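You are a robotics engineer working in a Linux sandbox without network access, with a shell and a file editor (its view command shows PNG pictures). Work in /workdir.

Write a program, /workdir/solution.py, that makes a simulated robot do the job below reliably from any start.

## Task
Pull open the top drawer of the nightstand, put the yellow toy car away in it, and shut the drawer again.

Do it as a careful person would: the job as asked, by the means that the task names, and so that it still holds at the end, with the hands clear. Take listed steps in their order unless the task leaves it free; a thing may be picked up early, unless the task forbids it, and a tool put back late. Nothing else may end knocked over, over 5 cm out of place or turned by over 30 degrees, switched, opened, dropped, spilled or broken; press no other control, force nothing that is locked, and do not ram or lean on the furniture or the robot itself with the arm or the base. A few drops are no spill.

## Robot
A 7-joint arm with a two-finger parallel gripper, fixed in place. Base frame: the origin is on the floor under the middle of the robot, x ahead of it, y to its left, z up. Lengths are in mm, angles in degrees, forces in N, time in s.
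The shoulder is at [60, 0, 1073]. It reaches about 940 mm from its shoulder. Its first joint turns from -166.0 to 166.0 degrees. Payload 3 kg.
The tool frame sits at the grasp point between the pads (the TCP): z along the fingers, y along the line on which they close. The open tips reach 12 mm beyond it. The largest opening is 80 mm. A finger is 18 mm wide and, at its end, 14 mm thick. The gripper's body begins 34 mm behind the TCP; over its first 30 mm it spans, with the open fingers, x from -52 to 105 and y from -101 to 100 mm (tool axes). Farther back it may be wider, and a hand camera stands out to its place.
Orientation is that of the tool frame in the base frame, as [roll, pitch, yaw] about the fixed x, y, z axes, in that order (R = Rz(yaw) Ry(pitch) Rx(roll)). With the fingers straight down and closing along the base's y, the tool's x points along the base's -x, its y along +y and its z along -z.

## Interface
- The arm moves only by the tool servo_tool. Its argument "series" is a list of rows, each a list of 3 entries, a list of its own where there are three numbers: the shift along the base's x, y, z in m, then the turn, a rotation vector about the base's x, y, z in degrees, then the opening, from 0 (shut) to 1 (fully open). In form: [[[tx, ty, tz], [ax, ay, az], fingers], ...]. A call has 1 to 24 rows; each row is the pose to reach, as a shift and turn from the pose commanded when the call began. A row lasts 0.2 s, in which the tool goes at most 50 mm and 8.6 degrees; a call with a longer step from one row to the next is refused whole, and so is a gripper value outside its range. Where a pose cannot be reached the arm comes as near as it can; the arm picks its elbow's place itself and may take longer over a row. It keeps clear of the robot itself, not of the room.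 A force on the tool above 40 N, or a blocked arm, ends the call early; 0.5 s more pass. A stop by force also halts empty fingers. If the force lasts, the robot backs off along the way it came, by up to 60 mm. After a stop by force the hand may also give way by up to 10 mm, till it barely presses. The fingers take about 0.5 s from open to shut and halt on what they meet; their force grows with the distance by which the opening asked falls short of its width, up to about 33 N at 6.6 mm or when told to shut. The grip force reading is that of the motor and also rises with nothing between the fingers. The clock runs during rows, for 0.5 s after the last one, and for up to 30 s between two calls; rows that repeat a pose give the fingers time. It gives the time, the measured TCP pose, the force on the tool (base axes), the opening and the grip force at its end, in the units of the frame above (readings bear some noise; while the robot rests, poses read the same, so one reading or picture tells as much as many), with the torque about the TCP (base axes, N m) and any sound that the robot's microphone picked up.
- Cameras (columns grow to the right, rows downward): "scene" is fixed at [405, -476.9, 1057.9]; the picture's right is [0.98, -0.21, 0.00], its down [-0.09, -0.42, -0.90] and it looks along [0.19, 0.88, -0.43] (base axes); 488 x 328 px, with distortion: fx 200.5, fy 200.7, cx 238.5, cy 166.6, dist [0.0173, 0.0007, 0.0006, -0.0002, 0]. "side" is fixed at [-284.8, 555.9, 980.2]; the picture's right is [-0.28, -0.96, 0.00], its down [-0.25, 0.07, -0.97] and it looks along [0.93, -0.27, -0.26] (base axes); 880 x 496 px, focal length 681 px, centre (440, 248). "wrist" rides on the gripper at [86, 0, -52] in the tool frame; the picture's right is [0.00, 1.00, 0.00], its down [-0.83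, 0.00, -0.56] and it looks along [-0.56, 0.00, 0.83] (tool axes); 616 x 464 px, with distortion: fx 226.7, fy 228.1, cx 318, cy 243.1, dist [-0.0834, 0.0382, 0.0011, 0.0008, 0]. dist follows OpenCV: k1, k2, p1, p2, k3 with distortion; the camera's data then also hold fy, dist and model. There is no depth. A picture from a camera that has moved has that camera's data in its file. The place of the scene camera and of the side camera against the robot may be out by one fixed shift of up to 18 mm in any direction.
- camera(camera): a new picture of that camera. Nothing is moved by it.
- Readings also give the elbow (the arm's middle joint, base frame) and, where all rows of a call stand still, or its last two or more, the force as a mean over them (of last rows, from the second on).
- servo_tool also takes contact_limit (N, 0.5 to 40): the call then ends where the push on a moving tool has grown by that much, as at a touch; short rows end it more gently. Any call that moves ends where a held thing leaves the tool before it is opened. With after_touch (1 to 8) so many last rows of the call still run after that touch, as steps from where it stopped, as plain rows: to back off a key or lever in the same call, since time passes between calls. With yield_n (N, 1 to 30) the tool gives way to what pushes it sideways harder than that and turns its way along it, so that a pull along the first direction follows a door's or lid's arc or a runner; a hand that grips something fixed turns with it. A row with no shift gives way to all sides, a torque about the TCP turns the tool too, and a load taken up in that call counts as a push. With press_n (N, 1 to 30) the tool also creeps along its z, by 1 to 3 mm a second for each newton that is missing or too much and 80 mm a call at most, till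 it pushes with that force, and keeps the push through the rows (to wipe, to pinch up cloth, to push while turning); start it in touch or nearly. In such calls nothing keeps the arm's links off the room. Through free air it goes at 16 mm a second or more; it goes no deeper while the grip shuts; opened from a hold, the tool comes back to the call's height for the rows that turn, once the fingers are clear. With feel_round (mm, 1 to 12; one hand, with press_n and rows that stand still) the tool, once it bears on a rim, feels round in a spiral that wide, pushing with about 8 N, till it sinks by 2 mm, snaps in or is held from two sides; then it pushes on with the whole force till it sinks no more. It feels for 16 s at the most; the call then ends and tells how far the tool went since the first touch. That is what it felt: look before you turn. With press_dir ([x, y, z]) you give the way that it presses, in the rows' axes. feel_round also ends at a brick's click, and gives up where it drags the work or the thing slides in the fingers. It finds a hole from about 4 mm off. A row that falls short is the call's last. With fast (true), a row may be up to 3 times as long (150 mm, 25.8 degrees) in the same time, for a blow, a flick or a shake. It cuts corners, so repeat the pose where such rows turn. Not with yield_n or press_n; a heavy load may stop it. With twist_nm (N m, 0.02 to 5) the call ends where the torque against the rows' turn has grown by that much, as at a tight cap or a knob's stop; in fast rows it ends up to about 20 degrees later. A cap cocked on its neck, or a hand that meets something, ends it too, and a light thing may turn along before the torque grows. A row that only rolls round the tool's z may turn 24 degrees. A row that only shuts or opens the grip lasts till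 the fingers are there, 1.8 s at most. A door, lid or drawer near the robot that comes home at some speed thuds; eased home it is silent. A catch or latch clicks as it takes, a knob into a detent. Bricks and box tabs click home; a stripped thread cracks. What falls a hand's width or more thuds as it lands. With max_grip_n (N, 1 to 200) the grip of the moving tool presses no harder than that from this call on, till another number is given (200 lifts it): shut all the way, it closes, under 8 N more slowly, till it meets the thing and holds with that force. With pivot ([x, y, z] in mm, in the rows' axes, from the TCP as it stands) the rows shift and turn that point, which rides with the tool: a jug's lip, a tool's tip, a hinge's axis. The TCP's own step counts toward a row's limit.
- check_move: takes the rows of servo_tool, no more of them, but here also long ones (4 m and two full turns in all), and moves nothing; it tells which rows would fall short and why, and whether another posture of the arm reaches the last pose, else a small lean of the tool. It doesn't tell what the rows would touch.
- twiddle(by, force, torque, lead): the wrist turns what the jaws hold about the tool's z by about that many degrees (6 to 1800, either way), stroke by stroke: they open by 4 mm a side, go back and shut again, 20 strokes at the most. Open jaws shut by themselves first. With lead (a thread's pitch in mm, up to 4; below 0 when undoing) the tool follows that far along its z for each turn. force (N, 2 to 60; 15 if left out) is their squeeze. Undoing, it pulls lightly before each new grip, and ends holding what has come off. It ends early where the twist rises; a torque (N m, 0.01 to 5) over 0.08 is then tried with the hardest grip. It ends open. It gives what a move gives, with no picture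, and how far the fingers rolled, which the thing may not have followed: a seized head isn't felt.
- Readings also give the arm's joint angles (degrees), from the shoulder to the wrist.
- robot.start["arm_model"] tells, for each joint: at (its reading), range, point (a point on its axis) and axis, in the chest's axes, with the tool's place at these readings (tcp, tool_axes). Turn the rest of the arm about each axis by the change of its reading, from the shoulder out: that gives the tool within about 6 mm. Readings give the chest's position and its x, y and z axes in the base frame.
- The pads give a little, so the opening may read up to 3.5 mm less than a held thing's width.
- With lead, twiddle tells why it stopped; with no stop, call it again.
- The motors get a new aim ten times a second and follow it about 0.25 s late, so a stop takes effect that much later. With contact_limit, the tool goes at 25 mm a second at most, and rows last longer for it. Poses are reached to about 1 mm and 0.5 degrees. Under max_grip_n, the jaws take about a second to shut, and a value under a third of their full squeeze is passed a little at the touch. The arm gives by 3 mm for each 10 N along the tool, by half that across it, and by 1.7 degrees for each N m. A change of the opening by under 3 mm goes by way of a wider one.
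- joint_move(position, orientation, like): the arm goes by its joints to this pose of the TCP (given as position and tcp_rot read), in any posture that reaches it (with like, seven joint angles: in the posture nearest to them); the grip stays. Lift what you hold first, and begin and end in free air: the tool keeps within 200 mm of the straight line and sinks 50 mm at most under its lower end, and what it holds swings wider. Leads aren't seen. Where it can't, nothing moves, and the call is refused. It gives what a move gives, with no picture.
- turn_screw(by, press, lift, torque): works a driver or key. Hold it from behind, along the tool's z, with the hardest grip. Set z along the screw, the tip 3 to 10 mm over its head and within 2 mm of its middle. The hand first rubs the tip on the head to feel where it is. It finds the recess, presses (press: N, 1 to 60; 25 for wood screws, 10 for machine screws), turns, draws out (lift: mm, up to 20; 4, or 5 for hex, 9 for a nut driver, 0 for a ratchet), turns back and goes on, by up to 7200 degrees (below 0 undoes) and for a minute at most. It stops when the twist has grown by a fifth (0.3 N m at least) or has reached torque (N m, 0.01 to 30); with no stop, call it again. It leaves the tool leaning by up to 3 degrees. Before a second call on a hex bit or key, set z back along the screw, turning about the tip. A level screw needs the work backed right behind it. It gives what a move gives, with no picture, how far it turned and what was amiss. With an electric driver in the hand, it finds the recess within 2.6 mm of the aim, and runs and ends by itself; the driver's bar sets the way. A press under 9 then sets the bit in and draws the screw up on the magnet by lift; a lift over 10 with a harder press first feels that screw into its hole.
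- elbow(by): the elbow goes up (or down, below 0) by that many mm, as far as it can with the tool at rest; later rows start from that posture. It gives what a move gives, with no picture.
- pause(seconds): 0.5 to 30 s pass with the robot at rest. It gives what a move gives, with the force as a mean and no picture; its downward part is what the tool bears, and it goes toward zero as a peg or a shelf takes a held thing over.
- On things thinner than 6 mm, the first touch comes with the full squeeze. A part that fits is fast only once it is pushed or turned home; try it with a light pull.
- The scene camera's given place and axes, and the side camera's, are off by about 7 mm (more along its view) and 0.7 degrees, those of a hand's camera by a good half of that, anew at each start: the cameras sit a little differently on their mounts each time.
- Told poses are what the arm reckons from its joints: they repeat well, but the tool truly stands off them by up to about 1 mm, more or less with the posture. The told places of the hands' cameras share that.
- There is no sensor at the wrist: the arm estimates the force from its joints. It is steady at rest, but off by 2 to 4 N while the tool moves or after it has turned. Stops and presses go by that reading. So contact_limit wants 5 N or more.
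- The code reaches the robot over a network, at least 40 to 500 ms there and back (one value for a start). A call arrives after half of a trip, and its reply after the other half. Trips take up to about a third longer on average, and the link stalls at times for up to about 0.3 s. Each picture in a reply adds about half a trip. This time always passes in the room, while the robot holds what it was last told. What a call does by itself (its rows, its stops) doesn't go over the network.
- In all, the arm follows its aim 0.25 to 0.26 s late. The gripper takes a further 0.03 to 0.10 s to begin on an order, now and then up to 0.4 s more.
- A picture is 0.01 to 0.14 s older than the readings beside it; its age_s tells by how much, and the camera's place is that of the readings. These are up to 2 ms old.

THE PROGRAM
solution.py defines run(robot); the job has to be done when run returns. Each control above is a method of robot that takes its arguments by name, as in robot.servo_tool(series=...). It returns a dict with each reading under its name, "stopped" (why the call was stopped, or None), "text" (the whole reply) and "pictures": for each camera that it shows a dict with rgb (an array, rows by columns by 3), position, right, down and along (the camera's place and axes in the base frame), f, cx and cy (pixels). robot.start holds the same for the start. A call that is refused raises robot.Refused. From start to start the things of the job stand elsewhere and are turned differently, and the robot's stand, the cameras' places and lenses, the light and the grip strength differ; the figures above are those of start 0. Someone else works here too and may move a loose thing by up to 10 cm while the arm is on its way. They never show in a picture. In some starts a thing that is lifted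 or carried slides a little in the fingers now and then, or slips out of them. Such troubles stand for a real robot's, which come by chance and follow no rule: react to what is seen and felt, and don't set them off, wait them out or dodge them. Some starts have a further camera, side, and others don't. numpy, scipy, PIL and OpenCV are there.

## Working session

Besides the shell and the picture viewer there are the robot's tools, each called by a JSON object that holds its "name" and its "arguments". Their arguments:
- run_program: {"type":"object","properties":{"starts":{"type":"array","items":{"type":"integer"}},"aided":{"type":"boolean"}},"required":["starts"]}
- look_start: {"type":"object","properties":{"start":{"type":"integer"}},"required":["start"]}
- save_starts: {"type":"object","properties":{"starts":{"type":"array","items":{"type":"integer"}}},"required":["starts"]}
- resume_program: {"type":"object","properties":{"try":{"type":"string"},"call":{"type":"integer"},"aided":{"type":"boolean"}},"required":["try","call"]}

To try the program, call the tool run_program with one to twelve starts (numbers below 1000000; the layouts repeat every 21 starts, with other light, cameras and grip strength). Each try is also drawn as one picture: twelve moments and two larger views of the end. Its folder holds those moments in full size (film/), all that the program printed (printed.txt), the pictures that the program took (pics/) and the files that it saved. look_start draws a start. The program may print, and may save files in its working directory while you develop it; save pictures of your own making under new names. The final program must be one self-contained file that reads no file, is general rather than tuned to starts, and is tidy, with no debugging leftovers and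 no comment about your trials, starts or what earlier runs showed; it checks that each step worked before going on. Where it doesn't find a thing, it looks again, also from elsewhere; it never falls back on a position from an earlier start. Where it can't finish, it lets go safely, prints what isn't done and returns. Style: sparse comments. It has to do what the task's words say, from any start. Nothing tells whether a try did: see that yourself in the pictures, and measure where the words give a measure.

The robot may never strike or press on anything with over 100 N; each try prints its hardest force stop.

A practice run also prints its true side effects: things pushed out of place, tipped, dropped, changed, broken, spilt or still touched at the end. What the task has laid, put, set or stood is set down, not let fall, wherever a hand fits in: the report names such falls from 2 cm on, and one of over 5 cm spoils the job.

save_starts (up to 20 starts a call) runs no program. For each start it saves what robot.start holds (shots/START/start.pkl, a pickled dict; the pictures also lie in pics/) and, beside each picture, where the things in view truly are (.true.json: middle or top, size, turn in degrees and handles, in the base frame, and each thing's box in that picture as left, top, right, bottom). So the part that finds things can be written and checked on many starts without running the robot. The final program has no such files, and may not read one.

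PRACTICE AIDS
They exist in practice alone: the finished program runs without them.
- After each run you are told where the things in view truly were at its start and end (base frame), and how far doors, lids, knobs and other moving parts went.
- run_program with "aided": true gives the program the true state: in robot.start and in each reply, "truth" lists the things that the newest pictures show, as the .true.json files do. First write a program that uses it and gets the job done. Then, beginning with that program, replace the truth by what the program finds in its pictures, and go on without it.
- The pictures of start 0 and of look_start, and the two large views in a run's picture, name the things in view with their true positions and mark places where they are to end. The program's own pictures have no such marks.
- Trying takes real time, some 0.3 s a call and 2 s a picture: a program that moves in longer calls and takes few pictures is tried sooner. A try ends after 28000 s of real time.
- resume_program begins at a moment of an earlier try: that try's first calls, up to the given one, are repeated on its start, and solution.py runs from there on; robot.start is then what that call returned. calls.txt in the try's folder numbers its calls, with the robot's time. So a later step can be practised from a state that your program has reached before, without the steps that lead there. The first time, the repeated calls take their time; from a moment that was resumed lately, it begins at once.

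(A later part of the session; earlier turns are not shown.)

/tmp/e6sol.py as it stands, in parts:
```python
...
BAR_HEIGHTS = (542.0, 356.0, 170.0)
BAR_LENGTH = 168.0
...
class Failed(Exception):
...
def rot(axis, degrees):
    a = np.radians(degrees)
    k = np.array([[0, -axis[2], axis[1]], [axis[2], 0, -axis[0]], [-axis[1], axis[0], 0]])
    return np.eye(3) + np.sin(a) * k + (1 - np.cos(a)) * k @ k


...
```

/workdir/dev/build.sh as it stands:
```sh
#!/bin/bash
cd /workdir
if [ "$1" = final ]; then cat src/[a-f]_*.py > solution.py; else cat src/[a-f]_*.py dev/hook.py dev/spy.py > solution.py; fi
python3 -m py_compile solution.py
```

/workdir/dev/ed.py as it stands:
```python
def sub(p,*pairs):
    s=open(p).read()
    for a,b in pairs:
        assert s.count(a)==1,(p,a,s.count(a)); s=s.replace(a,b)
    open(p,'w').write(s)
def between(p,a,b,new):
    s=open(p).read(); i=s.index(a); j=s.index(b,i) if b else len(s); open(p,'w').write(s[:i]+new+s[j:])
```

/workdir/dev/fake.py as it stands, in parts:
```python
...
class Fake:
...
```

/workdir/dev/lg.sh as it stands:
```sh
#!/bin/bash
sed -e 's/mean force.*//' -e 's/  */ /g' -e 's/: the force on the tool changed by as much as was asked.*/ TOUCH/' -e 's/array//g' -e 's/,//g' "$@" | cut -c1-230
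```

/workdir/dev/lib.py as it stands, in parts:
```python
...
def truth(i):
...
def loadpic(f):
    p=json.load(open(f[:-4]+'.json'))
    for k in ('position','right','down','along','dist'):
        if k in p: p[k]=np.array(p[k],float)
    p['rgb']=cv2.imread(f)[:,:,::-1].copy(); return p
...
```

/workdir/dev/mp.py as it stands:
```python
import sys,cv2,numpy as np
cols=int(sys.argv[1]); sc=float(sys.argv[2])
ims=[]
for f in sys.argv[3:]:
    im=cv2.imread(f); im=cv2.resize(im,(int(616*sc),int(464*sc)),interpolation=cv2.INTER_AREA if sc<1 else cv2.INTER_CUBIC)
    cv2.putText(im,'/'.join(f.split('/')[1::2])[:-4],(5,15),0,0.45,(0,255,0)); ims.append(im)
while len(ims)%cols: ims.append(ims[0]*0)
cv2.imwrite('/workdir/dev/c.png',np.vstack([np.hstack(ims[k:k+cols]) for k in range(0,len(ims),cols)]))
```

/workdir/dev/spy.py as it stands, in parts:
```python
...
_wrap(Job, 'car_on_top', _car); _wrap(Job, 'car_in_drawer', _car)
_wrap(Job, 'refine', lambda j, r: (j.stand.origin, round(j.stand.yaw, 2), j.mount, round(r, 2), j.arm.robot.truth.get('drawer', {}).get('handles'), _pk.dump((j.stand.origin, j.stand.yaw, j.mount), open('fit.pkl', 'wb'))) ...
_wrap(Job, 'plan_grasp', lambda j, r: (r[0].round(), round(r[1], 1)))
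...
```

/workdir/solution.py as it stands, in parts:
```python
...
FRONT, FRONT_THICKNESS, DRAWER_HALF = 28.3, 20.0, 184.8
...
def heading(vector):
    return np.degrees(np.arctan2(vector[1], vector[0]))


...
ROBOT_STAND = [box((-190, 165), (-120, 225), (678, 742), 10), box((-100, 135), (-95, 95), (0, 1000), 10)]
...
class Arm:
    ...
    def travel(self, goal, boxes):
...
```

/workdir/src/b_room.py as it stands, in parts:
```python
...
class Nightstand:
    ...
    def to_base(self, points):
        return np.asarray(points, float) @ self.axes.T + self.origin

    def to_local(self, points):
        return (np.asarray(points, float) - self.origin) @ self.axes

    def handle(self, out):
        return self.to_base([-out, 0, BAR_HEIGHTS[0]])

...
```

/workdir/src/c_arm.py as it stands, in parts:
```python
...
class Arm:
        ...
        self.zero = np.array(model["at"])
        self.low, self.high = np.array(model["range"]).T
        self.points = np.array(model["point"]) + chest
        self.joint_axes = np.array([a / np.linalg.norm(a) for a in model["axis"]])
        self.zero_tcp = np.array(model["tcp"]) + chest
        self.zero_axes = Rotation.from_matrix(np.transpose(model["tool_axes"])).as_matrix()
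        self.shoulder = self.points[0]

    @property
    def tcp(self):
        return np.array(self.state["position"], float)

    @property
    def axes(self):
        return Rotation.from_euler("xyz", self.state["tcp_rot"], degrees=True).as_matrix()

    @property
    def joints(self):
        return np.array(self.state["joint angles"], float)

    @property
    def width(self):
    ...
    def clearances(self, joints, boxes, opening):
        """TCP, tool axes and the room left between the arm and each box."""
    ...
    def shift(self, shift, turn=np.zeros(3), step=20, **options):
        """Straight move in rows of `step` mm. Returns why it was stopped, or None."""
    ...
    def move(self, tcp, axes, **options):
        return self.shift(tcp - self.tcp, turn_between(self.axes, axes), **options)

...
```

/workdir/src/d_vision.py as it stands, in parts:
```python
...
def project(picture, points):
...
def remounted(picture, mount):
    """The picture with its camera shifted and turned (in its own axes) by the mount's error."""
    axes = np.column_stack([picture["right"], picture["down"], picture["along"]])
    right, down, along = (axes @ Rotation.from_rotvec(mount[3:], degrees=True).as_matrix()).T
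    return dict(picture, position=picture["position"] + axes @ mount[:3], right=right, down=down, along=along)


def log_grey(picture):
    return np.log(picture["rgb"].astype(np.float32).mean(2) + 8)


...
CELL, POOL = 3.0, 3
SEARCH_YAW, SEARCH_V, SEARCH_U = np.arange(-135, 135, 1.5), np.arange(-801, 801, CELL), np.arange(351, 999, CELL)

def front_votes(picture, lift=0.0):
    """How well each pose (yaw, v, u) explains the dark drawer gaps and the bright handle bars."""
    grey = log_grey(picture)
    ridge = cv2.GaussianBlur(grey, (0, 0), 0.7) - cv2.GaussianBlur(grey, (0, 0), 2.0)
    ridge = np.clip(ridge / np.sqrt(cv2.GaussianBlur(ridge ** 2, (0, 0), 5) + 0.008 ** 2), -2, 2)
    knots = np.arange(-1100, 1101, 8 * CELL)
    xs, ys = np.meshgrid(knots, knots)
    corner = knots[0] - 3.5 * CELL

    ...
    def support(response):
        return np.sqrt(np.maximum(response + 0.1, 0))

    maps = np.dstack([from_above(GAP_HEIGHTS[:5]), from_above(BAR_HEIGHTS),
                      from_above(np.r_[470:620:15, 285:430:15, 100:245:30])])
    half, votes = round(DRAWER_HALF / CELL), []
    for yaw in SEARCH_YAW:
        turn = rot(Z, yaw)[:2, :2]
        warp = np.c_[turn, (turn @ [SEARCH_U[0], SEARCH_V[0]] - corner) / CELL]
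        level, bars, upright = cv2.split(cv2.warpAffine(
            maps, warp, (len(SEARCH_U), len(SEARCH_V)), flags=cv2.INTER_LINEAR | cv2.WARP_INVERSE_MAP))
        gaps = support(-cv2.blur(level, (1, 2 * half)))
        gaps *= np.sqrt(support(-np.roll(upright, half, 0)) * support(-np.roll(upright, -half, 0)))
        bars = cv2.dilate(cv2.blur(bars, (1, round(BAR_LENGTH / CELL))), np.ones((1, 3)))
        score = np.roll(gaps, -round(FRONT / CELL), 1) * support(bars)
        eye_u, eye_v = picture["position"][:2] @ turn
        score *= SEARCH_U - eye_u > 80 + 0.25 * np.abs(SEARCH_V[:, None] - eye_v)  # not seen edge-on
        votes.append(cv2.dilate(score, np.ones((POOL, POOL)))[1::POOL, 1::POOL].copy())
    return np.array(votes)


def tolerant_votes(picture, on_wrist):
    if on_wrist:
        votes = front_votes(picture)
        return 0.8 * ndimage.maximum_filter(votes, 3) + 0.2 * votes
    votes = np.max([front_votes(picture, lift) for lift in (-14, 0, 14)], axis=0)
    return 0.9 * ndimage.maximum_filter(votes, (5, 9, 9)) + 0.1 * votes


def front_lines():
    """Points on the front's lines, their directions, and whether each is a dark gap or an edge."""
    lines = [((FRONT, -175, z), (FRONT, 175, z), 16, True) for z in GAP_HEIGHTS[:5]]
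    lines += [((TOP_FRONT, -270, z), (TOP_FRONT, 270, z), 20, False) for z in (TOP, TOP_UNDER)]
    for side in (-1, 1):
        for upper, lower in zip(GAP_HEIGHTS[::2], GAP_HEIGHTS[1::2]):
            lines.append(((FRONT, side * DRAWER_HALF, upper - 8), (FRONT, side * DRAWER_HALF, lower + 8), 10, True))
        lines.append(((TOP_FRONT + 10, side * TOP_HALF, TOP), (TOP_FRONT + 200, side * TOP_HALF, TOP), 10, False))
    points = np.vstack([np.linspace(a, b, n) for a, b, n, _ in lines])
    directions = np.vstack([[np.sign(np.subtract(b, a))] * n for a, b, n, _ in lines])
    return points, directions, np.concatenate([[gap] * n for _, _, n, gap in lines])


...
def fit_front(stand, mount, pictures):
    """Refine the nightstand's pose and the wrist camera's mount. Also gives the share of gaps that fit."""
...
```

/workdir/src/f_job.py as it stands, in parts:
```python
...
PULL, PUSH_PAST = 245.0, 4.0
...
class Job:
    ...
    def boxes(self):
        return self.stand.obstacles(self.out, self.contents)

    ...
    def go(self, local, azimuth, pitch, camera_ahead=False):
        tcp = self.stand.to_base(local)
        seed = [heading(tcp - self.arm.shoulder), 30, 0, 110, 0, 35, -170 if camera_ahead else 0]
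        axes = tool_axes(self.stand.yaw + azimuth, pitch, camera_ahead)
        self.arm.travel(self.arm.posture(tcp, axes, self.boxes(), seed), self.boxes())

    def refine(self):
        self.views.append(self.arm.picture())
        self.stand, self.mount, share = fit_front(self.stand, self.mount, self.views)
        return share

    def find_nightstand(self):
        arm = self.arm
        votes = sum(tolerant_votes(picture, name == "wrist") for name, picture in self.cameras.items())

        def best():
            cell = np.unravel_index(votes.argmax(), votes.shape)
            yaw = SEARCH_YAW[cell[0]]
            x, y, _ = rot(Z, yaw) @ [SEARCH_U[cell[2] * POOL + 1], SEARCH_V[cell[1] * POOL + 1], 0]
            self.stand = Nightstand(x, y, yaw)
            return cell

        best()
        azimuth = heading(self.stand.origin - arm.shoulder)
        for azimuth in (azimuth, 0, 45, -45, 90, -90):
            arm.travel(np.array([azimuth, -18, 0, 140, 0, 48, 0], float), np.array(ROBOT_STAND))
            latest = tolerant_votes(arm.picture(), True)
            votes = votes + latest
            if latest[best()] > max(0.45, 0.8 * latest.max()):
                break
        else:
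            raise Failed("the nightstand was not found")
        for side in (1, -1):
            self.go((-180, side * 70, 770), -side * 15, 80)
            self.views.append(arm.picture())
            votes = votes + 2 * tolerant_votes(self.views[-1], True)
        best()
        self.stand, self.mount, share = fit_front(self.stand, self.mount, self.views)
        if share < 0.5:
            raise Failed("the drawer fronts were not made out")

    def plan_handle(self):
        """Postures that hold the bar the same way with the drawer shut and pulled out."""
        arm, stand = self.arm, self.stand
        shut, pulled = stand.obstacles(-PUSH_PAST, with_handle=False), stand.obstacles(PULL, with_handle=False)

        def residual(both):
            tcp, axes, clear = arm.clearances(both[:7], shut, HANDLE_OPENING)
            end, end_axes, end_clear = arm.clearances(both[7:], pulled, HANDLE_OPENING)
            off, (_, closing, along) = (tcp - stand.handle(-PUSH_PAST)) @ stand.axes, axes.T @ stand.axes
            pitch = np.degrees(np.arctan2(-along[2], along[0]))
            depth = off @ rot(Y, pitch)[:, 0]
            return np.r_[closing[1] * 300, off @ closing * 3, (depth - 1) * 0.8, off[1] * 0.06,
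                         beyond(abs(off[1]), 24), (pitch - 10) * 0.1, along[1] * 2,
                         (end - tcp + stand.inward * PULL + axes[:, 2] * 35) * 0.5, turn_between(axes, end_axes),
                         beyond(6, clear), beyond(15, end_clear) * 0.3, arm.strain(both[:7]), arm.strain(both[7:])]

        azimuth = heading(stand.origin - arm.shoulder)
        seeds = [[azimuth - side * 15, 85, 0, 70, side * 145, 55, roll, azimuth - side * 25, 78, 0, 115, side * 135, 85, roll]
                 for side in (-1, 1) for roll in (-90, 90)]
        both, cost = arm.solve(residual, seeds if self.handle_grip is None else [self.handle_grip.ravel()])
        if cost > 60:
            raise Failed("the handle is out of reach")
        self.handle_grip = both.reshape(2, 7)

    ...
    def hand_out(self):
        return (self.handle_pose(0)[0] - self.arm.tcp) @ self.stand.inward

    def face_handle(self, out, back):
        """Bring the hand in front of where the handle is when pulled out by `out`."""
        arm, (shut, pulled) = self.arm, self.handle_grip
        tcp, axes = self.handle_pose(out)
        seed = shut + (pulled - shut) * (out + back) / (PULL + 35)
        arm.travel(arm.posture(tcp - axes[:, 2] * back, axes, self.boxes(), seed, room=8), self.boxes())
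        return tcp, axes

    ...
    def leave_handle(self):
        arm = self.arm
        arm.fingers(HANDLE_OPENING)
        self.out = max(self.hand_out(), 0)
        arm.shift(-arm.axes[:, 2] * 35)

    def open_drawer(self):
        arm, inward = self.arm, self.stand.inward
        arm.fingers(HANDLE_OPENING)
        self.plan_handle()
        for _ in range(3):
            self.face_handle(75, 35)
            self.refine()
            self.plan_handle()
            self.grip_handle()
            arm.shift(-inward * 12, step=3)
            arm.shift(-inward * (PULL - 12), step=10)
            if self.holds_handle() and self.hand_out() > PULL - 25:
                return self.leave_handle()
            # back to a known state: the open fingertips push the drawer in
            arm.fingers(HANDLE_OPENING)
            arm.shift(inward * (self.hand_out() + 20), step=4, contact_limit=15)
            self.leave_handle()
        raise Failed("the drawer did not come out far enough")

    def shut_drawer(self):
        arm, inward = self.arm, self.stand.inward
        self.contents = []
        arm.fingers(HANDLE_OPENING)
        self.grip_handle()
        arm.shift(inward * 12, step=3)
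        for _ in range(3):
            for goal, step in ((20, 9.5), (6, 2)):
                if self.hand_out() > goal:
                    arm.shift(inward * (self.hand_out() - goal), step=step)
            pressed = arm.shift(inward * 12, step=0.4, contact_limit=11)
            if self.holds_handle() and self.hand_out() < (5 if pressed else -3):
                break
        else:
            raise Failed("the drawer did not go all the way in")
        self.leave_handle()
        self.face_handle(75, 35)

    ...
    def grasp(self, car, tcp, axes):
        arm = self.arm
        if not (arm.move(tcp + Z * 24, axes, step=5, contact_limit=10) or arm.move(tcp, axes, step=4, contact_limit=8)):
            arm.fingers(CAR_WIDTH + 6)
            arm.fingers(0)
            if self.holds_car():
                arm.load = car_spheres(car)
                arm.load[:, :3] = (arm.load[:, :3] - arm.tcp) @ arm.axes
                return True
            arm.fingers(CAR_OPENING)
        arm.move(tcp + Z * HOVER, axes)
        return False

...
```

```bash
cd /workdir && grep -h 'refine' runs/00[89]*/log.txt runs/016*/log.txt | dev/lg.sh | cut -c1-120; grep 'row 7' runs/016_start81/log.txt | cut -c100-500; cat > /tmp/t.py <<'E'
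import sys; sys.path.insert(0,'dev')
from fake import *
np.set_printoptions(precision=1)
r=Fake(18); j=Job(r); a=j.arm; j.stand=Nightstand(706,71,0); j.out=245
for q in ([-16,84,8,41,3,35,-199],[-15,87,7,36,5,38,-201]):
    p,R,c=a.clearances(np.array(q,float),j.boxes(),48); print(p,c[:8])
E
python3 /tmp/t.py; ls runs/016_start81/film
```

```text
## refine (([704.6 69.1 0. ]) 0.29 ([-5.1 -4.5 -9.1 0.1 -0.2 -0.4]) 0.88 [[706.0 71.0 542.0]] None)
## refine (([661.  197.1 0. ]) 45.06 ([-1.2 2.9 -2.6 0.2 0.1 0.2]) 0.87 [[661.0 196.0 542.0]] None)
## refine (([554.1 515.3 0. ]) 45.0 ([-0.7 2.4 -8.9 0.1 0.2 0. ]) 0.88 [[555.0 514.0 542.0]] None)
## refine (([556.1 585.2 0. ]) 45.29 ([-0.7 1.5 -2.3 -0.1 0.2 -0.7]) 0.86 [[555.0 585.0 542.0]] None)
## refine (([708.  72.1 0. ]) 0.28 ([ -1.2 4.3 -11.1 -0.3 0.1 -0. ]) 0.88 [[706.0 71.0 542.0]] None)
## refine (([705.9 -28.2 0. ]) -0.05 ([ 3.5 -3.8 2.8 0.1 -0.  -0.2]) 0.86 [[706.0 -29.0 542.0]] None)
## refine (([663.  125.2 0. ]) 45.3 ([ 0.3 5.6 -7.1 -0.2 0.  -0.4]) 0.89 [[661.0 125.0 542.0]] None)
## refine (([707.3 69.8 0. ]) -0.01 ([ 0.2 -0.4 -3.9 0.1 -0.1 -0.3]) 0.84 [[706.0 71.0 542.0]] None)
## refine (([554.7 514.7 0. ]) 45.33 ([-5.2 1.8 -2.5 0.3 0.4 0.1]) 0.88 [[555.0 514.0 542.0]] None)
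## refine (([708.6 71.8 0. ]) 0.14 ([ 3.  -0.4 -11.4 -0.1 -0.2 -0.1]) 0.8 [[706.0 71.0 542.0]] None)
## refine (([706.1 61.3 0. ]) 0.19 ([ 4.  0.5 -16.1 0.  -0.3 0. ]) 0.65 [[706.0 21.0 542.0]] None)
## refine (([706.3 61.5 0. ]) 0.24 ([ 3.4 0.5 -15.4 0.  -0.1 -0. ]) 0.63 [[706.0 21.0 542.0]] None)
## refine (([706.5 61.3 0. ]) 0.27 ([ 3.5 0.6 -14.6 0.  -0.1 -0.1]) 0.66 [[706.0 21.0 542.0]] None)
## refine (([706.5 61.4 0. ]) 0.28 ([ 3.5 0.6 -14.5 0.  -0.1 -0.1]) 0.66 [[706.0 21.0 542.0]] None)
## refine (([706.1 71.9 0. ]) -0.01 ([-0.4 -0.2 0.  0.2 -0.3 0.1]) 0.87 [[706.0 71.0 542.0]] None)
## refine (([705.8 70.7 0. ]) -0.03 ([-1.3 -2.2 -5.2 0.2 0.  -0.1]) 0.85 [[706.0 71.0 542.0]] None)
## refine (([555.7 518.  0. ]) 45.2 ([-2.  -1.7 6.3 0.1 0.4 -0.3]) 0.83 [[555.0 514.0 542.0]] None)
0 stopped in row 7: the force on the tool changed by as much as was asked; the commanded pose now lies on the row's line, as far along as the tool got
1 stopped in row 7: the force on the tool changed by as much as was asked; the commanded pose now lies on the row's line, as far along as the tool got
[ 883.5 -168.1  711.7] [  4.1  40.3   4.   22.   20.  155.9  72.5 125.2]
[ 883.4 -162.9  704. ] [ -3.7  32.4  -3.3  17.7  14.6 153.2  71.3 125.2]
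00_0s.png
01_17s.png
02_30s.png
03_50s.png
04_62s.png
05_73s.png
06_86s.png
07_96s.png
08_108s.png
09_130s.png
10_144s.png
11_152s.png
```

View /workdir/runs/016_start81/film.png

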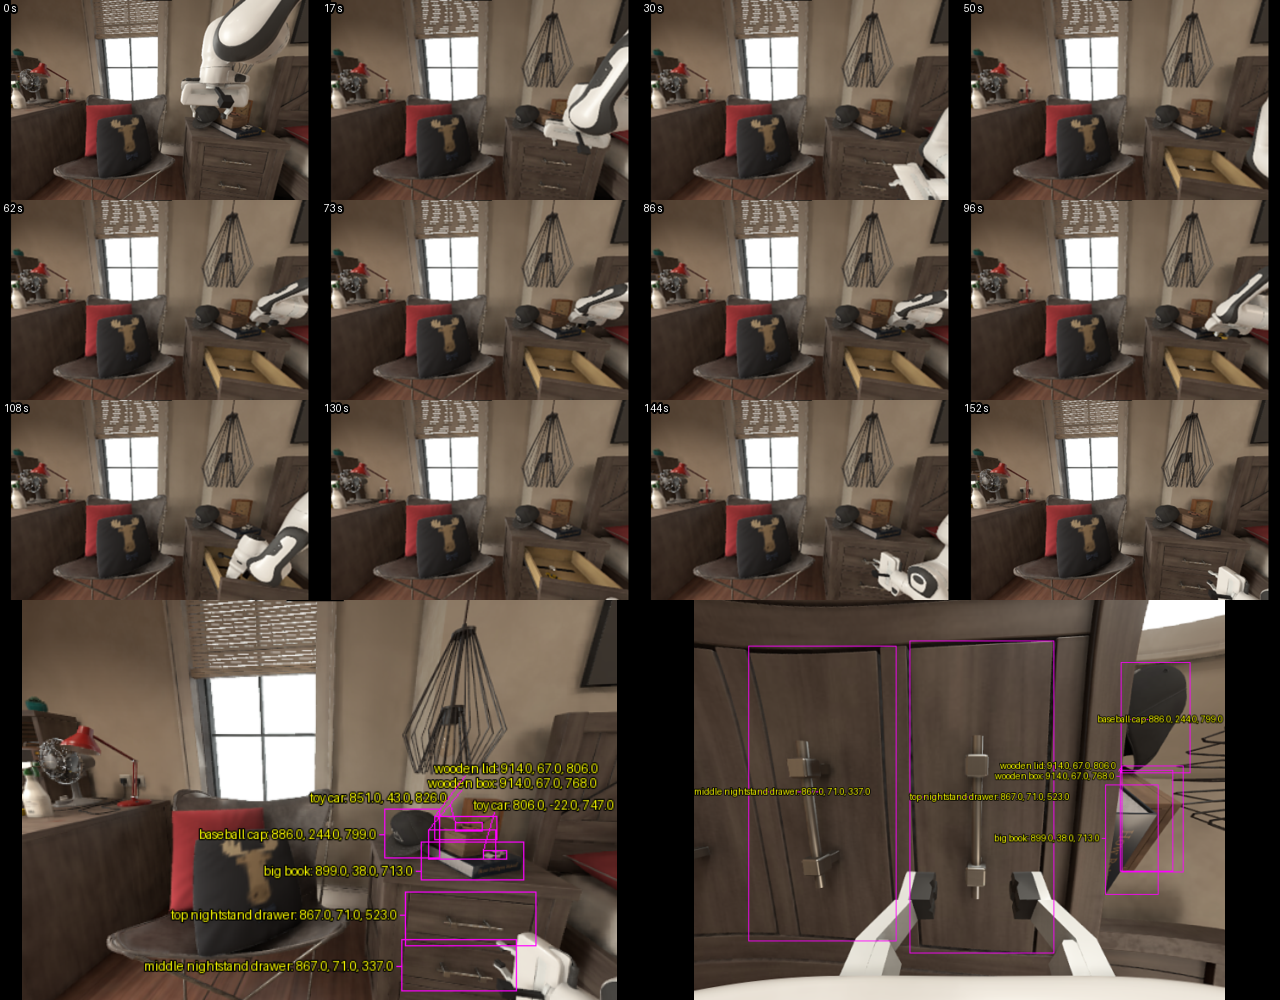

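```bash
cd /workdir && python3 - <<'E'
import sys; sys.path.insert(0,'dev')
from ed import *
s=open('src/d_vision.py').read().rstrip('\n')+'''


def centred(stand, pictures):
    """The nightstand shifted sideways so that the handle bars lie in its middle."""
    across, contrast = np.arange(-160.0, 161), 0
    bars = stand.to_base([[(0, v, z) for v in across] for z in BAR_HEIGHTS[:2]])
    for picture in pictures:
        grey, pixels = log_grey(picture), project(picture, bars)[0].astype(np.float32)
        ridge = np.abs(cv2.GaussianBlur(grey, (0, 0), 0.8) - cv2.GaussianBlur(grey, (0, 0), 4))
        contrast = contrast + cv2.remap(np.minimum(ridge, 0.12), pixels, None, cv2.INTER_LINEAR).sum(0)
    return stand.moved(0, across[ndimage.uniform_filter1d(contrast, int(BAR_LENGTH), mode="constant").argmax()], 0)


def fit_rough_front(stand, pictures):
    """The best of the fits from several guesses around a rough pose."""
    def from_guess(guess):
        guess, mount, _ = fit_front(centred(guess, pictures), np.zeros(6), pictures)
        return fit_front(centred(guess, [remounted(picture, mount) for picture in pictures]), mount, pictures)

    guesses = [stand.moved(u, 0, turn) for u in (-12, 0, 12) for turn in (-2.5, 0, 2.5)]
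    return max(map(from_guess, guesses), key=lambda fit: fit[2])


'''
open('src/d_vision.py','w').write(s)
sub('src/b_room.py',('''    def handle(self, out):''','''    def moved(self, u, v, turn):
        return Nightstand(*self.to_base([u, v, 0])[:2], self.yaw + turn)

    def handle(self, out):'''))
sub('src/f_job.py',('''        best()
        self.stand, self.mount, share = fit_front(self.stand, self.mount, self.views)
''','''        best()
        self.stand, self.mount, share = fit_rough_front(self.stand, self.views)
'''),
('''        if not (arm.move(tcp + Z * 24, axes, step=5, contact_limit=10) or arm.move(tcp, axes, step=4, contact_limit=8)):
''','''        if not arm.move(tcp + Z * 24, axes, step=5, contact_limit=10):
            arm.move(tcp, axes, step=3, contact_limit=8)
        if np.linalg.norm(arm.tcp - tcp) < 3:
'''))
between('src/f_job.py','''        arm.shift(inward * 12, step=3)
''','''        self.leave_handle()
        self.face_handle(75, 35)

    def drawer_area''','''        for goal, step in ((self.out - 12, 3), (20, 9.5), (6, 2)):
            arm.shift(inward * (self.hand_out() - goal), step=step)
        running = arm.force @ inward
        for _ in range(8):
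            pressing = arm.shift(inward * 2, step=0.35, contact_limit=12) or arm.force @ inward < running - 9
            if self.hand_out() < (4 if pressing else -PUSH_PAST):
                break
        else:
            raise Failed("the drawer did not go all the way in")
''')
sub('src/c_arm.py',('''    @property
    def width(self):''','''    @property
    def force(self):
        return np.array(self.state["wrist_force"], float)

    @property
    def width(self):'''))
E
cat > dev/v2.py <<'E'
import sys,re; sys.path.insert(0,'dev')
from fake import *
np.set_printoptions(precision=2); rng=np.random.default_rng(1)
for r in sys.argv[2:][int(sys.argv[1])::2]:
    n=int(r.split('start')[1]); h,yaw,_=lib.truth(n%21); T=Nightstand(h[0],h[1],np.degrees(yaw))
    fs=sorted(glob.glob(r+'/pics/*.png')); f0=[f for f in fs if '/000_' in f]; fw=[f for f in fs if '/000_' not in f and 'wrist' in f][:3]
    P=[lib.loadpic(f) for f in f0+fw]; Vs=[tolerant_votes(p,'wrist' in f) for p,f in zip(P,f0+fw)]
    def best(v):
        c=np.unravel_index(v.argmax(),v.shape); y=SEARCH_YAW[c[0]]; o=rot(Z,y)@[SEARCH_U[c[2]*3+1],SEARCH_V[c[1]*3+1],0]; return Nightstand(o[0],o[1],y),c
    s0,_=best(sum(Vs[:-3])); s1,c=best(sum(Vs[:-2])); s2,_=best(sum(Vs)+Vs[-1]+Vs[-2])
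    e=lambda s:np.r_[T.to_local(s.origin)[:2],s.yaw-T.yaw].round().astype(int)
    t=time.time(); fits=[fit_rough_front(s,P[-2:]) for s in (s2,T.moved(15,40,3),T.moved(-15,-40,3),T.moved(-18,30,-4))]
    print(n,e(s0),e(s1),'%.2f/%.2f'%(Vs[-3][c],Vs[-3].max()),e(s2),'->',*[f'{e(f[0])} {f[2]:.2f}' for f in fits],'%.1fs'%((time.time()-t)/4),flush=True)
E
export OMP_NUM_THREADS=1; R="runs/00[89]_* runs/016*"; (python3 dev/v2.py 0 $R > /tmp/a.txt 2>&1 &  python3 dev/v2.py 1 $R > /tmp/b.txt 2>&1; wait); cat /tmp/a.txt /tmp/b.txt
```

```text
1 [8 4 0] [8 4 0] 0.81/0.81 [8 4 0] -> [1 1 0] 0.89 [1 1 0] 0.88 [1 1 0] 0.90 [1 1 0] 0.88 3.8s
42 [ 3  3 -2] [ 3  3 -2] 0.53/0.53 [-6 34  2] -> [0 1 0] 0.86 [0 1 0] 0.86 [0 1 0] 0.86 [0 1 0] 0.86 4.3s
46 [-4 14  3] [-8 -5 -2] 0.38/0.38 [-15  -5  -3] -> [2 1 0] 0.86 [2 2 0] 0.85 [2 2 0] 0.86 [2 2 0] 0.86 4.5s
51 [-4  4  0] [-3  0  2] 0.52/0.52 [-5 -2 -2] -> [1 0 0] 0.90 [1 0 0] 0.90 [1 0 0] 0.90 [1 0 0] 0.90 4.5s
63 [ 3 -4  0] [ 3 -4  0] 0.73/0.86 [3 5 0] -> [-1  1  0] 0.86 [-1  1  0] 0.86 [-1  1  0] 0.86 [-1  1  0] 0.86 4.9s
73 [ 0  0 -2] [ 0 -9 -2] 0.52/0.54 [-1 27  0] -> [ 1 -2  0] 0.85 [ 1 -2  0] 0.86 [ 1 -2  0] 0.86 [ 1 -2  0] 0.85 4.7s
81 [8 4 0] [8 4 0] 0.54/0.54 [8 4 0] -> [1 0 0] 0.86 [1 0 0] 0.86 [1 0 0] 0.86 [1 0 0] 0.85 4.5s
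12 [ 0 -1  0] [ 0 -3  2] 0.63/0.63 [ 0 -1  0] -> [0 1 0] 0.86 [0 1 0] 0.85 [0 1 0] 0.86 [0 1 0] 0.86 3.3s
45 [-2  0  0] [-2  0  0] 0.89/0.89 [-2  0  0] -> [0 0 0] 0.85 [0 0 0] 0.85 [0 0 0] 0.84 [0 0 0] 0.85 4.6s
49 [ 8 -4  0] [ 8 -4  0] 0.81/0.81 [ 8 -4  0] -> [2 1 0] 0.90 [2 1 0] 0.90 [2 1 0] 0.89 [2 1 0] 0.90 4.9s
59 [8 4 0] [8 4 0] 0.46/0.50 [8 4 0] -> [ 3 -1  0] 0.82 [ 3 -1  0] 0.82 [ 3 -1  0] 0.82 [ 3 -1  0] 0.82 4.9s
67 [-1 13  0] [ 6 -4  2] 0.50/0.50 [ 6 -4  2] -> [3 0 1] 0.77 [3 0 0] 0.77 [3 0 1] 0.77 [3 0 1] 0.77 4.4s
76 [8 4 0] [8 4 0] 0.47/0.61 [8 4 0] -> [9 3 1] 0.70 [9 4 1] 0.70 [ 5 -3  0] 0.69 [ 5 -3  0] 0.69 4.8s
82 [ 3 -4  0] [ 3 -4  0] 0.82/0.83 [3 5 0] -> [4 4 0] 0.82 [4 4 0] 0.81 [4 4 0] 0.80 [4 4 0] 0.82 4.6s
```

```bash
cd /workdir && cat > dev/v3.py <<'E'
import sys,re; sys.path.insert(0,'dev')
from fake import *
np.set_printoptions(precision=2)
YY,VV,UU=np.meshgrid(SEARCH_YAW,SEARCH_V[1::3],SEARCH_U[1::3],indexing='ij'); c,s=np.cos(np.radians(YY)),np.sin(np.radians(YY)); XX,YS=c*UU-s*VV,s*UU+c*VV
def ana(v,T):
    k=np.unravel_index(v.argmax(),v.shape); far=(np.hypot(XX-XX[k],YS-YS[k])>100)|(abs(YY-YY[k])>15)
    return f'{np.r_[T.to_local([XX[k],YS[k],0])[:2],YY[k]-T.yaw].round().astype(int)} {v[k]:.2f} vs {v[far].max():.2f}',k
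for r in sys.argv[2:][int(sys.argv[1])::2]:
    n=int(re.findall(r'\d+',r)[-1]); h,yaw,_=lib.truth(n%21); T=Nightstand(h[0],h[1],np.degrees(yaw))
    fs=sorted(glob.glob(r+'/pics/*.png')); f0=[f for f in fs if '/000_' in f]; fw=[f for f in fs if '/000_' not in f and 'wrist' in f][:1]
    Vs=[tolerant_votes(lib.loadpic(f),'wrist' in f) for f in f0+fw]
    o=[n,len(f0),ana(sum(Vs[:len(f0)]),T)[0]]
    if fw: t,k=ana(sum(Vs),T); o+=['|',t,'| own %.2f'%Vs[-1][k],ana(Vs[-1],T)[0]]
    print(*o,flush=True)
E
export OMP_NUM_THREADS=1; R="runs/00[789]_* runs/016*"; (python3 dev/v3.py 0 $R > /tmp/a.txt 2>&1 &  python3 dev/v3.py 1 $R > /tmp/b.txt 2>&1; wait); cat /tmp/a.txt /tmp/b.txt | sed 's/  */ /g'; python3 dev/mp.py 3 0.8 $(ls runs/016_start76/pics/*wrist.png | sed -n 2,4p) $(ls runs/009_start46/pics/*wrist.png | sed -n 2,4p)
```

```text
21 3 [-15 5 0] 1.45 vs 1.05 | [-15 5 0] 1.45 vs 1.05 | own 0.00 [ -99 -482 -86] 0.26 vs 0.25
24 3 [-3 39 2] 1.48 vs 1.05 | [-3 39 2] 1.48 vs 1.05 | own 0.00 [ -41 -494 -92] 0.22 vs 0.20
30 3 [ -5 -20 -2] 1.76 vs 1.11 | [ -5 -20 -2] 1.76 vs 1.11 | own 0.00 [-382 -380 -90] 0.29 vs 0.27
38 3 [-1 -5 0] 1.92 vs 0.95 | [-1 -5 0] 1.92 vs 0.95 | own 0.00 [ -64 -479 -90] 0.23 vs 0.23
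1 3 [8 4 0] 1.62 vs 0.89 | [8 4 0] 2.44 vs 0.99 | own 0.81 [8 4 0] 0.81 vs 0.30
42 3 [ 3 3 -2] 2.03 vs 1.25 | [ 3 3 -2] 2.56 vs 1.39 | own 0.53 [ 3 3 -2] 0.53 vs 0.35
46 3 [-4 14 3] 2.44 vs 1.46 | [-8 -5 -2] 2.72 vs 1.58 | own 0.38 [-1 4 0] 0.38 vs 0.36
51 3 [-4 4 0] 1.65 vs 0.79 | [-3 0 2] 2.13 vs 1.19 | own 0.52 [-3 0 2] 0.52 vs 0.35
63 3 [ 3 -4 0] 2.03 vs 1.25 | [ 3 -4 0] 2.76 vs 1.37 | own 0.73 [ 4 -2 2] 0.86 vs 0.38
73 3 [ 0 0 -2] 2.11 vs 1.11 | [ 0 -9 -2] 2.60 vs 1.43 | own 0.52 [8 0 0] 0.54 vs 0.32
81 3 [8 4 0] 2.51 vs 1.06 | [8 4 0] 3.05 vs 1.18 | own 0.54 [8 4 0] 0.54 vs 0.28
22 3 [-3 4 2] 2.01 vs 1.30 | [-3 4 2] 2.01 vs 1.30 | own 0.00 [ -46 -470 -90] 0.23 vs 0.23
28 3 [-1 5 0] 2.11 vs 0.99 | [-1 5 0] 2.11 vs 0.99 | own 0.00 [-100 -442 -90] 0.22 vs 0.22
35 3 [ 3 -4 0] 2.27 vs 1.54 | [ 3 -4 0] 2.27 vs 1.54 | own 0.00 [125 363 26] 0.25 vs 0.25
39 3 [-1 4 0] 1.87 vs 0.99 | [-1 4 0] 1.87 vs 0.99 | own 0.00 [132 352 26] 0.22 vs 0.20
12 3 [ 0 -1 0] 1.69 vs 1.23 | [ 0 -3 2] 2.31 vs 1.41 | own 0.63 [ 0 -3 2] 0.63 vs 0.41
45 3 [-2 0 0] 2.28 vs 0.94 | [-2 0 0] 3.17 vs 1.19 | own 0.89 [-2 0 0] 0.89 vs 0.30
49 3 [ 8 -4 0] 1.70 vs 0.87 | [ 8 -4 0] 2.51 vs 1.02 | own 0.81 [ 8 -4 0] 0.81 vs 0.31
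59 3 [8 4 0] 1.79 vs 0.93 | [8 4 0] 2.25 vs 1.06 | own 0.46 [ 6 -4 2] 0.50 vs 0.27
67 3 [-1 13 0] 2.27 vs 1.21 | [ 6 -4 2] 2.75 vs 1.41 | own 0.50 [ 6 -4 2] 0.50 vs 0.42
76 3 [8 4 0] 2.77 vs 1.31 | [8 4 0] 3.24 vs 1.44 | own 0.47 [6 5 2] 0.61 vs 0.27
82 3 [ 3 -4 0] 1.33 vs 0.72 | [ 3 -4 0] 2.15 vs 0.88 | own 0.82 [3 5 0] 0.83 vs 0.30
```

View /workdir/dev/c.png

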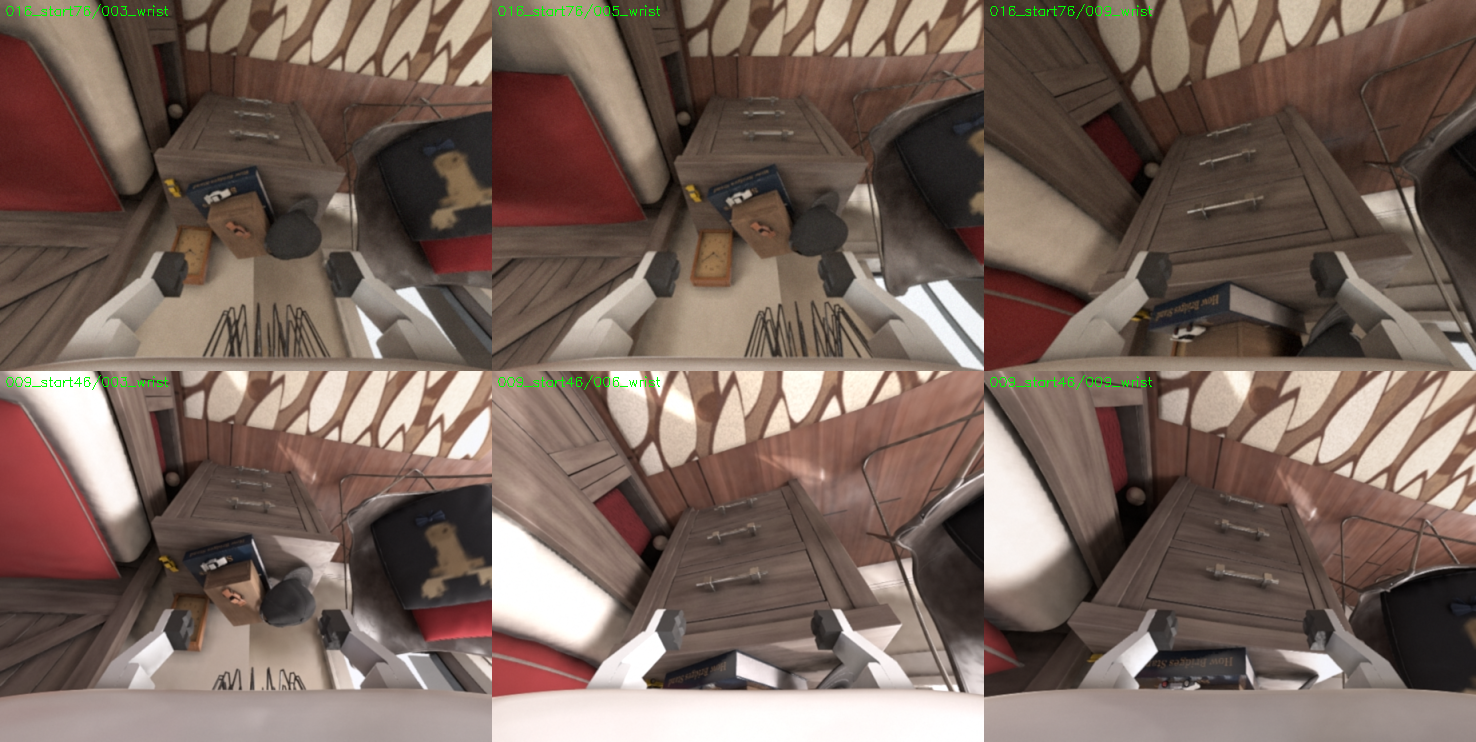

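```bash
cd /workdir && ls shots/*/pics/*side.png | wc -l; cat > dev/v4.py <<'E'
import sys,re; sys.path.insert(0,'dev')
from fake import *
np.set_printoptions(precision=2)
src=open('src/d_vision.py').read(); src=src[src.index('def front_votes'):src.index('def tolerant_votes')]
a=src.index('        gaps = support'); b=src.index('        eye_u')
src=src[:a]+'''        g=support(-cv2.blur(level,(1,2*half))); l,r=-np.roll(upright,half,0),-np.roll(upright,-half,0)
        bars = cv2.dilate(cv2.blur(bars, (1, round(BAR_LENGTH / CELL))), np.ones((1, 3)))
        G=[np.roll(g*x,-9,1) for x in (support((l+r)/2),np.sqrt(support(l)*support(r)))]
        B=[support(bars),np.sqrt(np.maximum(bars,0)+.15),np.sqrt(np.maximum(bars,0)+.4)]
        score=np.dstack([x*y for x in G for y in B])
'''+src[b:]
src=src.replace("score *= SEARCH_U - eye_u > 80 + 0.25 * np.abs(SEARCH_V[:, None] - eye_v)","score *= (SEARCH_U - eye_u > 80 + 0.25 * np.abs(SEARCH_V[:, None] - eye_v))[...,None]")
exec(src)
def tv(p,w):
    if w: v=front_votes(p); return .8*ndimage.maximum_filter(v,(3,3,3,1))+.2*v
    v=np.max([front_votes(p,l) for l in (-14,0,14)],0); return .9*ndimage.maximum_filter(v,(5,9,9,1))+.1*v
YY,VV,UU=np.meshgrid(SEARCH_YAW,SEARCH_V[1::3],SEARCH_U[1::3],indexing='ij'); c,s=np.cos(np.radians(YY)),np.sin(np.radians(YY)); XX,YS=c*UU-s*VV,s*UU+c*VV
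for r in sys.argv[2:][int(sys.argv[1])::2]:
    n=int(re.findall(r'\d+',r)[-1]); h,yaw,_=lib.truth(n%21)
    d,dy=np.hypot(XX-h[0],YS-h[1]),abs(YY-np.degrees(yaw)); far=(d>100)|(dy>15); near=(d<45)&(dy<5)
    fs=sorted(glob.glob(r+'/pics/*.png')); f0=[f for f in fs if '/000_' in f and 'side' not in f]; fw=[f for f in fs if '/000_' not in f and 'wrist' in f][:1]
    Vs=[tv(lib.loadpic(f),'wrist' in f) for f in f0+fw]; ra=lambda v:v[near].max(0)/v[far].max(0)
    print(n,ra(sum(Vs[:2])),*([ra(sum(Vs)),ra(Vs[-1])] if fw else []),flush=True)
E
export OMP_NUM_THREADS=1; R="runs/00[89]_* runs/016* $(ls -d shots/{0..20})"; (python3 dev/v4.py 0 $R > /tmp/a.txt 2>&1 &  python3 dev/v4.py 1 $R > /tmp/b.txt 2>&1; wait); cat /tmp/a.txt /tmp/b.txt | sort -n
```

```text
40
0 [1.7  1.67 1.58 1.69 1.67 1.59]
1 [2.03 1.98 1.68 2.17 2.13 1.78]
1 [2.03 1.98 1.68 2.17 2.13 1.78] [2.28 2.24 2.09 2.75 2.69 2.24] [2.06 2.03 1.94 2.72 2.67 2.5 ]
2 [1.62 1.59 1.35 1.83 1.81 1.44]
3 [1.61 1.59 1.52 1.61 1.6  1.53]
4 [2.28 2.23 2.06 2.5  2.48 2.37]
5 [1.77 1.76 1.7  1.81 1.79 1.74]
6 [1.77 1.74 1.63 1.92 1.89 1.75]
7 [2.   1.99 1.93 2.19 2.18 2.13]
8 [1.83 1.82 1.65 1.97 1.96 1.65]
9 [1.61 1.59 1.55 1.69 1.68 1.66]
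10 [1.74 1.73 1.63 2.04 2.   1.82]
11 [2.1  2.06 1.91 2.29 2.26 2.16]
12 [1.29 1.28 1.26 1.46 1.45 1.44]
12 [1.29 1.28 1.26 1.46 1.45 1.44] [1.52 1.51 1.46 1.76 1.75 1.7 ] [1.53 1.37 1.01 1.54 1.38 1.01]
13 [1.94 1.9  1.61 2.09 2.04 1.73]
14 [1.69 1.66 1.55 1.87 1.82 1.66]
15 [1.75 1.72 1.62 2.29 2.27 2.19]
16 [1.2  1.2  1.19 1.24 1.23 1.21]
17 [1.7  1.68 1.61 1.83 1.81 1.75]
18 [1.97 1.96 1.88 2.05 2.03 1.97]
19 [1.38 1.37 1.37 1.38 1.38 1.37]
20 [2.04 2.02 1.94 2.34 2.32 2.18]
42 [1.71 1.69 1.62 1.6  1.59 1.53] [1.94 1.89 1.75 1.85 1.82 1.72] [1.49 1.46 1.36 1.63 1.6  1.47]
45 [1.97 1.95 1.85 2.65 2.61 2.44] [2.1  2.07 1.94 2.75 2.7  2.53] [2.41 2.33 2.09 2.98 2.89 2.6 ]
46 [1.8  1.79 1.74 2.14 2.1  1.98] [1.88 1.84 1.71 2.03 2.01 1.86] [1.47 1.37 1.12 1.05 0.98 0.8 ]
49 [2.   1.99 1.88 2.17 2.14 2.05] [2.41 2.34 2.11 2.93 2.9  2.7 ] [2.22 2.18 2.04 2.62 2.59 2.49]
51 [1.75 1.75 1.65 1.87 1.86 1.7 ] [1.82 1.81 1.74 1.99 1.96 1.87] [1.39 1.32 1.1  1.48 1.4  1.16]
59 [1.83 1.8  1.7  1.9  1.87 1.76] [1.8  1.78 1.7  2.23 2.18 1.88] [1.31 1.29 1.24 1.84 1.81 1.44]
63 [1.56 1.55 1.52 1.62 1.61 1.57] [1.7  1.68 1.61 2.05 2.01 1.9 ] [1.89 1.87 1.77 2.25 2.23 2.15]
67 [1.69 1.66 1.56 1.66 1.64 1.57] [1.88 1.86 1.78 1.87 1.83 1.72] [1.26 1.2  1.03 1.18 1.13 0.97]
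73 [1.67 1.66 1.61 1.69 1.67 1.6 ] [1.74 1.72 1.64 1.87 1.84 1.76] [1.65 1.63 1.31 1.69 1.62 1.14]
76 [2.05 2.02 1.94 2.34 2.31 2.23] [1.99 1.96 1.86 2.38 2.34 2.21] [1.76 1.73 1.59 2.17 2.12 1.85]
81 [1.71 1.7  1.65 1.78 1.77 1.73] [1.86 1.84 1.76 2.02 2.   1.93] [1.56 1.53 1.42 1.96 1.92 1.79]
82 [1.89 1.87 1.76 2.23 2.2  1.87] [2.13 2.08 1.93 2.62 2.57 2.42] [2.14 2.11 1.98 2.76 2.72 2.56]
```

```bash
cd /workdir && python3 - <<'E'
import sys; sys.path.insert(0,'dev')
from ed import *
sub('src/d_vision.py',("-round(FRONT / CELL), 1) * support(bars)","-round(FRONT / CELL), 1) * np.sqrt(np.maximum(bars, 0) + 0.15)"),
('''def front_lines():''','''def winner(votes):
    """The pose with the most votes, and how many times more it has than any unlike pose."""
    cell = np.unravel_index(votes.argmax(), votes.shape)
    others = votes.copy()
    others[tuple(slice(max(at - reach, 0), at + reach) for at, reach in zip(cell, (10, 25, 12)))] = 0
    yaw = SEARCH_YAW[cell[0]]
    x, y, _ = rot(Z, yaw) @ [SEARCH_U[cell[2] * POOL + 1], SEARCH_V[cell[1] * POOL + 1], 0]
    return Nightstand(x, y, yaw), votes[cell] / others.max()


def front_lines():'''))
between('src/f_job.py','    def find_nightstand','    def plan_handle','''    def find_nightstand(self):
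        arm = self.arm
        votes = sum(tolerant_votes(picture, name == "wrist") for name, picture in self.cameras.items())
        for azimuth in (heading(winner(votes)[0].origin - arm.shoulder), 0, 45, -45, 90, -90):
            arm.travel(np.array([azimuth, -18, 0, 140, 0, 48, 0], float), np.array(ROBOT_STAND))
            votes = votes + tolerant_votes(arm.picture(), True)
            self.stand, lead = winner(votes)
            if lead > 1.3:
                break
        else:
            raise Failed("the nightstand was not found")
        for back, aside, height in ((180, 70, 770), (200, 100, 720), (220, 50, 790)):
            self.views = []
            for side in (1, -1):
                self.go((-back, side * aside, height), -side * 15, 80)
                self.views.append(arm.picture())
                votes = votes + 2 * tolerant_votes(self.views[-1], True)
            self.stand, self.mount, share = fit_rough_front(winner(votes)[0], self.views)
            if share > 0.6:
                return
        raise Failed("the drawer fronts were not made out")

''')
sub('src/f_job.py',('''        self.stand, self.mount, share = fit_front(self.stand, self.mount, self.views)
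        return share
''','''        self.stand, self.mount, _ = fit_front(self.stand, self.mount, self.views)
'''))
sub('dev/spy.py',("j.mount, round(r, 2),","j.mount, round(fit_front(j.stand, j.mount, j.views)[2], 2),"))
E
OMP_NUM_THREADS=1 python3 dev/fake.py 3 | cut -c1-200; dev/build.sh; sed -n '/def shut_drawer/,/def drawer_area/p' solution.py
```

```text
3  grasp pitch 57 q [  32.   89.   -0.   37.   -1.   21. -178.] c 1.7 | place [-62.  46. 514.] az 44 tilt 21 q [  42.   87.   14.   65.  -27.   19. -202.] calls 61 8s
    def shut_drawer(self):
        arm, inward = self.arm, self.stand.inward
        self.contents = []
        arm.fingers(HANDLE_OPENING)
        self.grip_handle()
        for goal, step in ((self.out - 12, 3), (20, 9.5), (6, 2)):
            arm.shift(inward * (self.hand_out() - goal), step=step)
        running = arm.force @ inward
        for _ in range(8):
            pressing = arm.shift(inward * 2, step=0.35, contact_limit=12) or arm.force @ inward < running - 9
            if self.hand_out() < (4 if pressing else -PUSH_PAST):
                break
        else:
            raise Failed("the drawer did not go all the way in")
        self.leave_handle()
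        self.face_handle(75, 35)

    def drawer_area(self):
```

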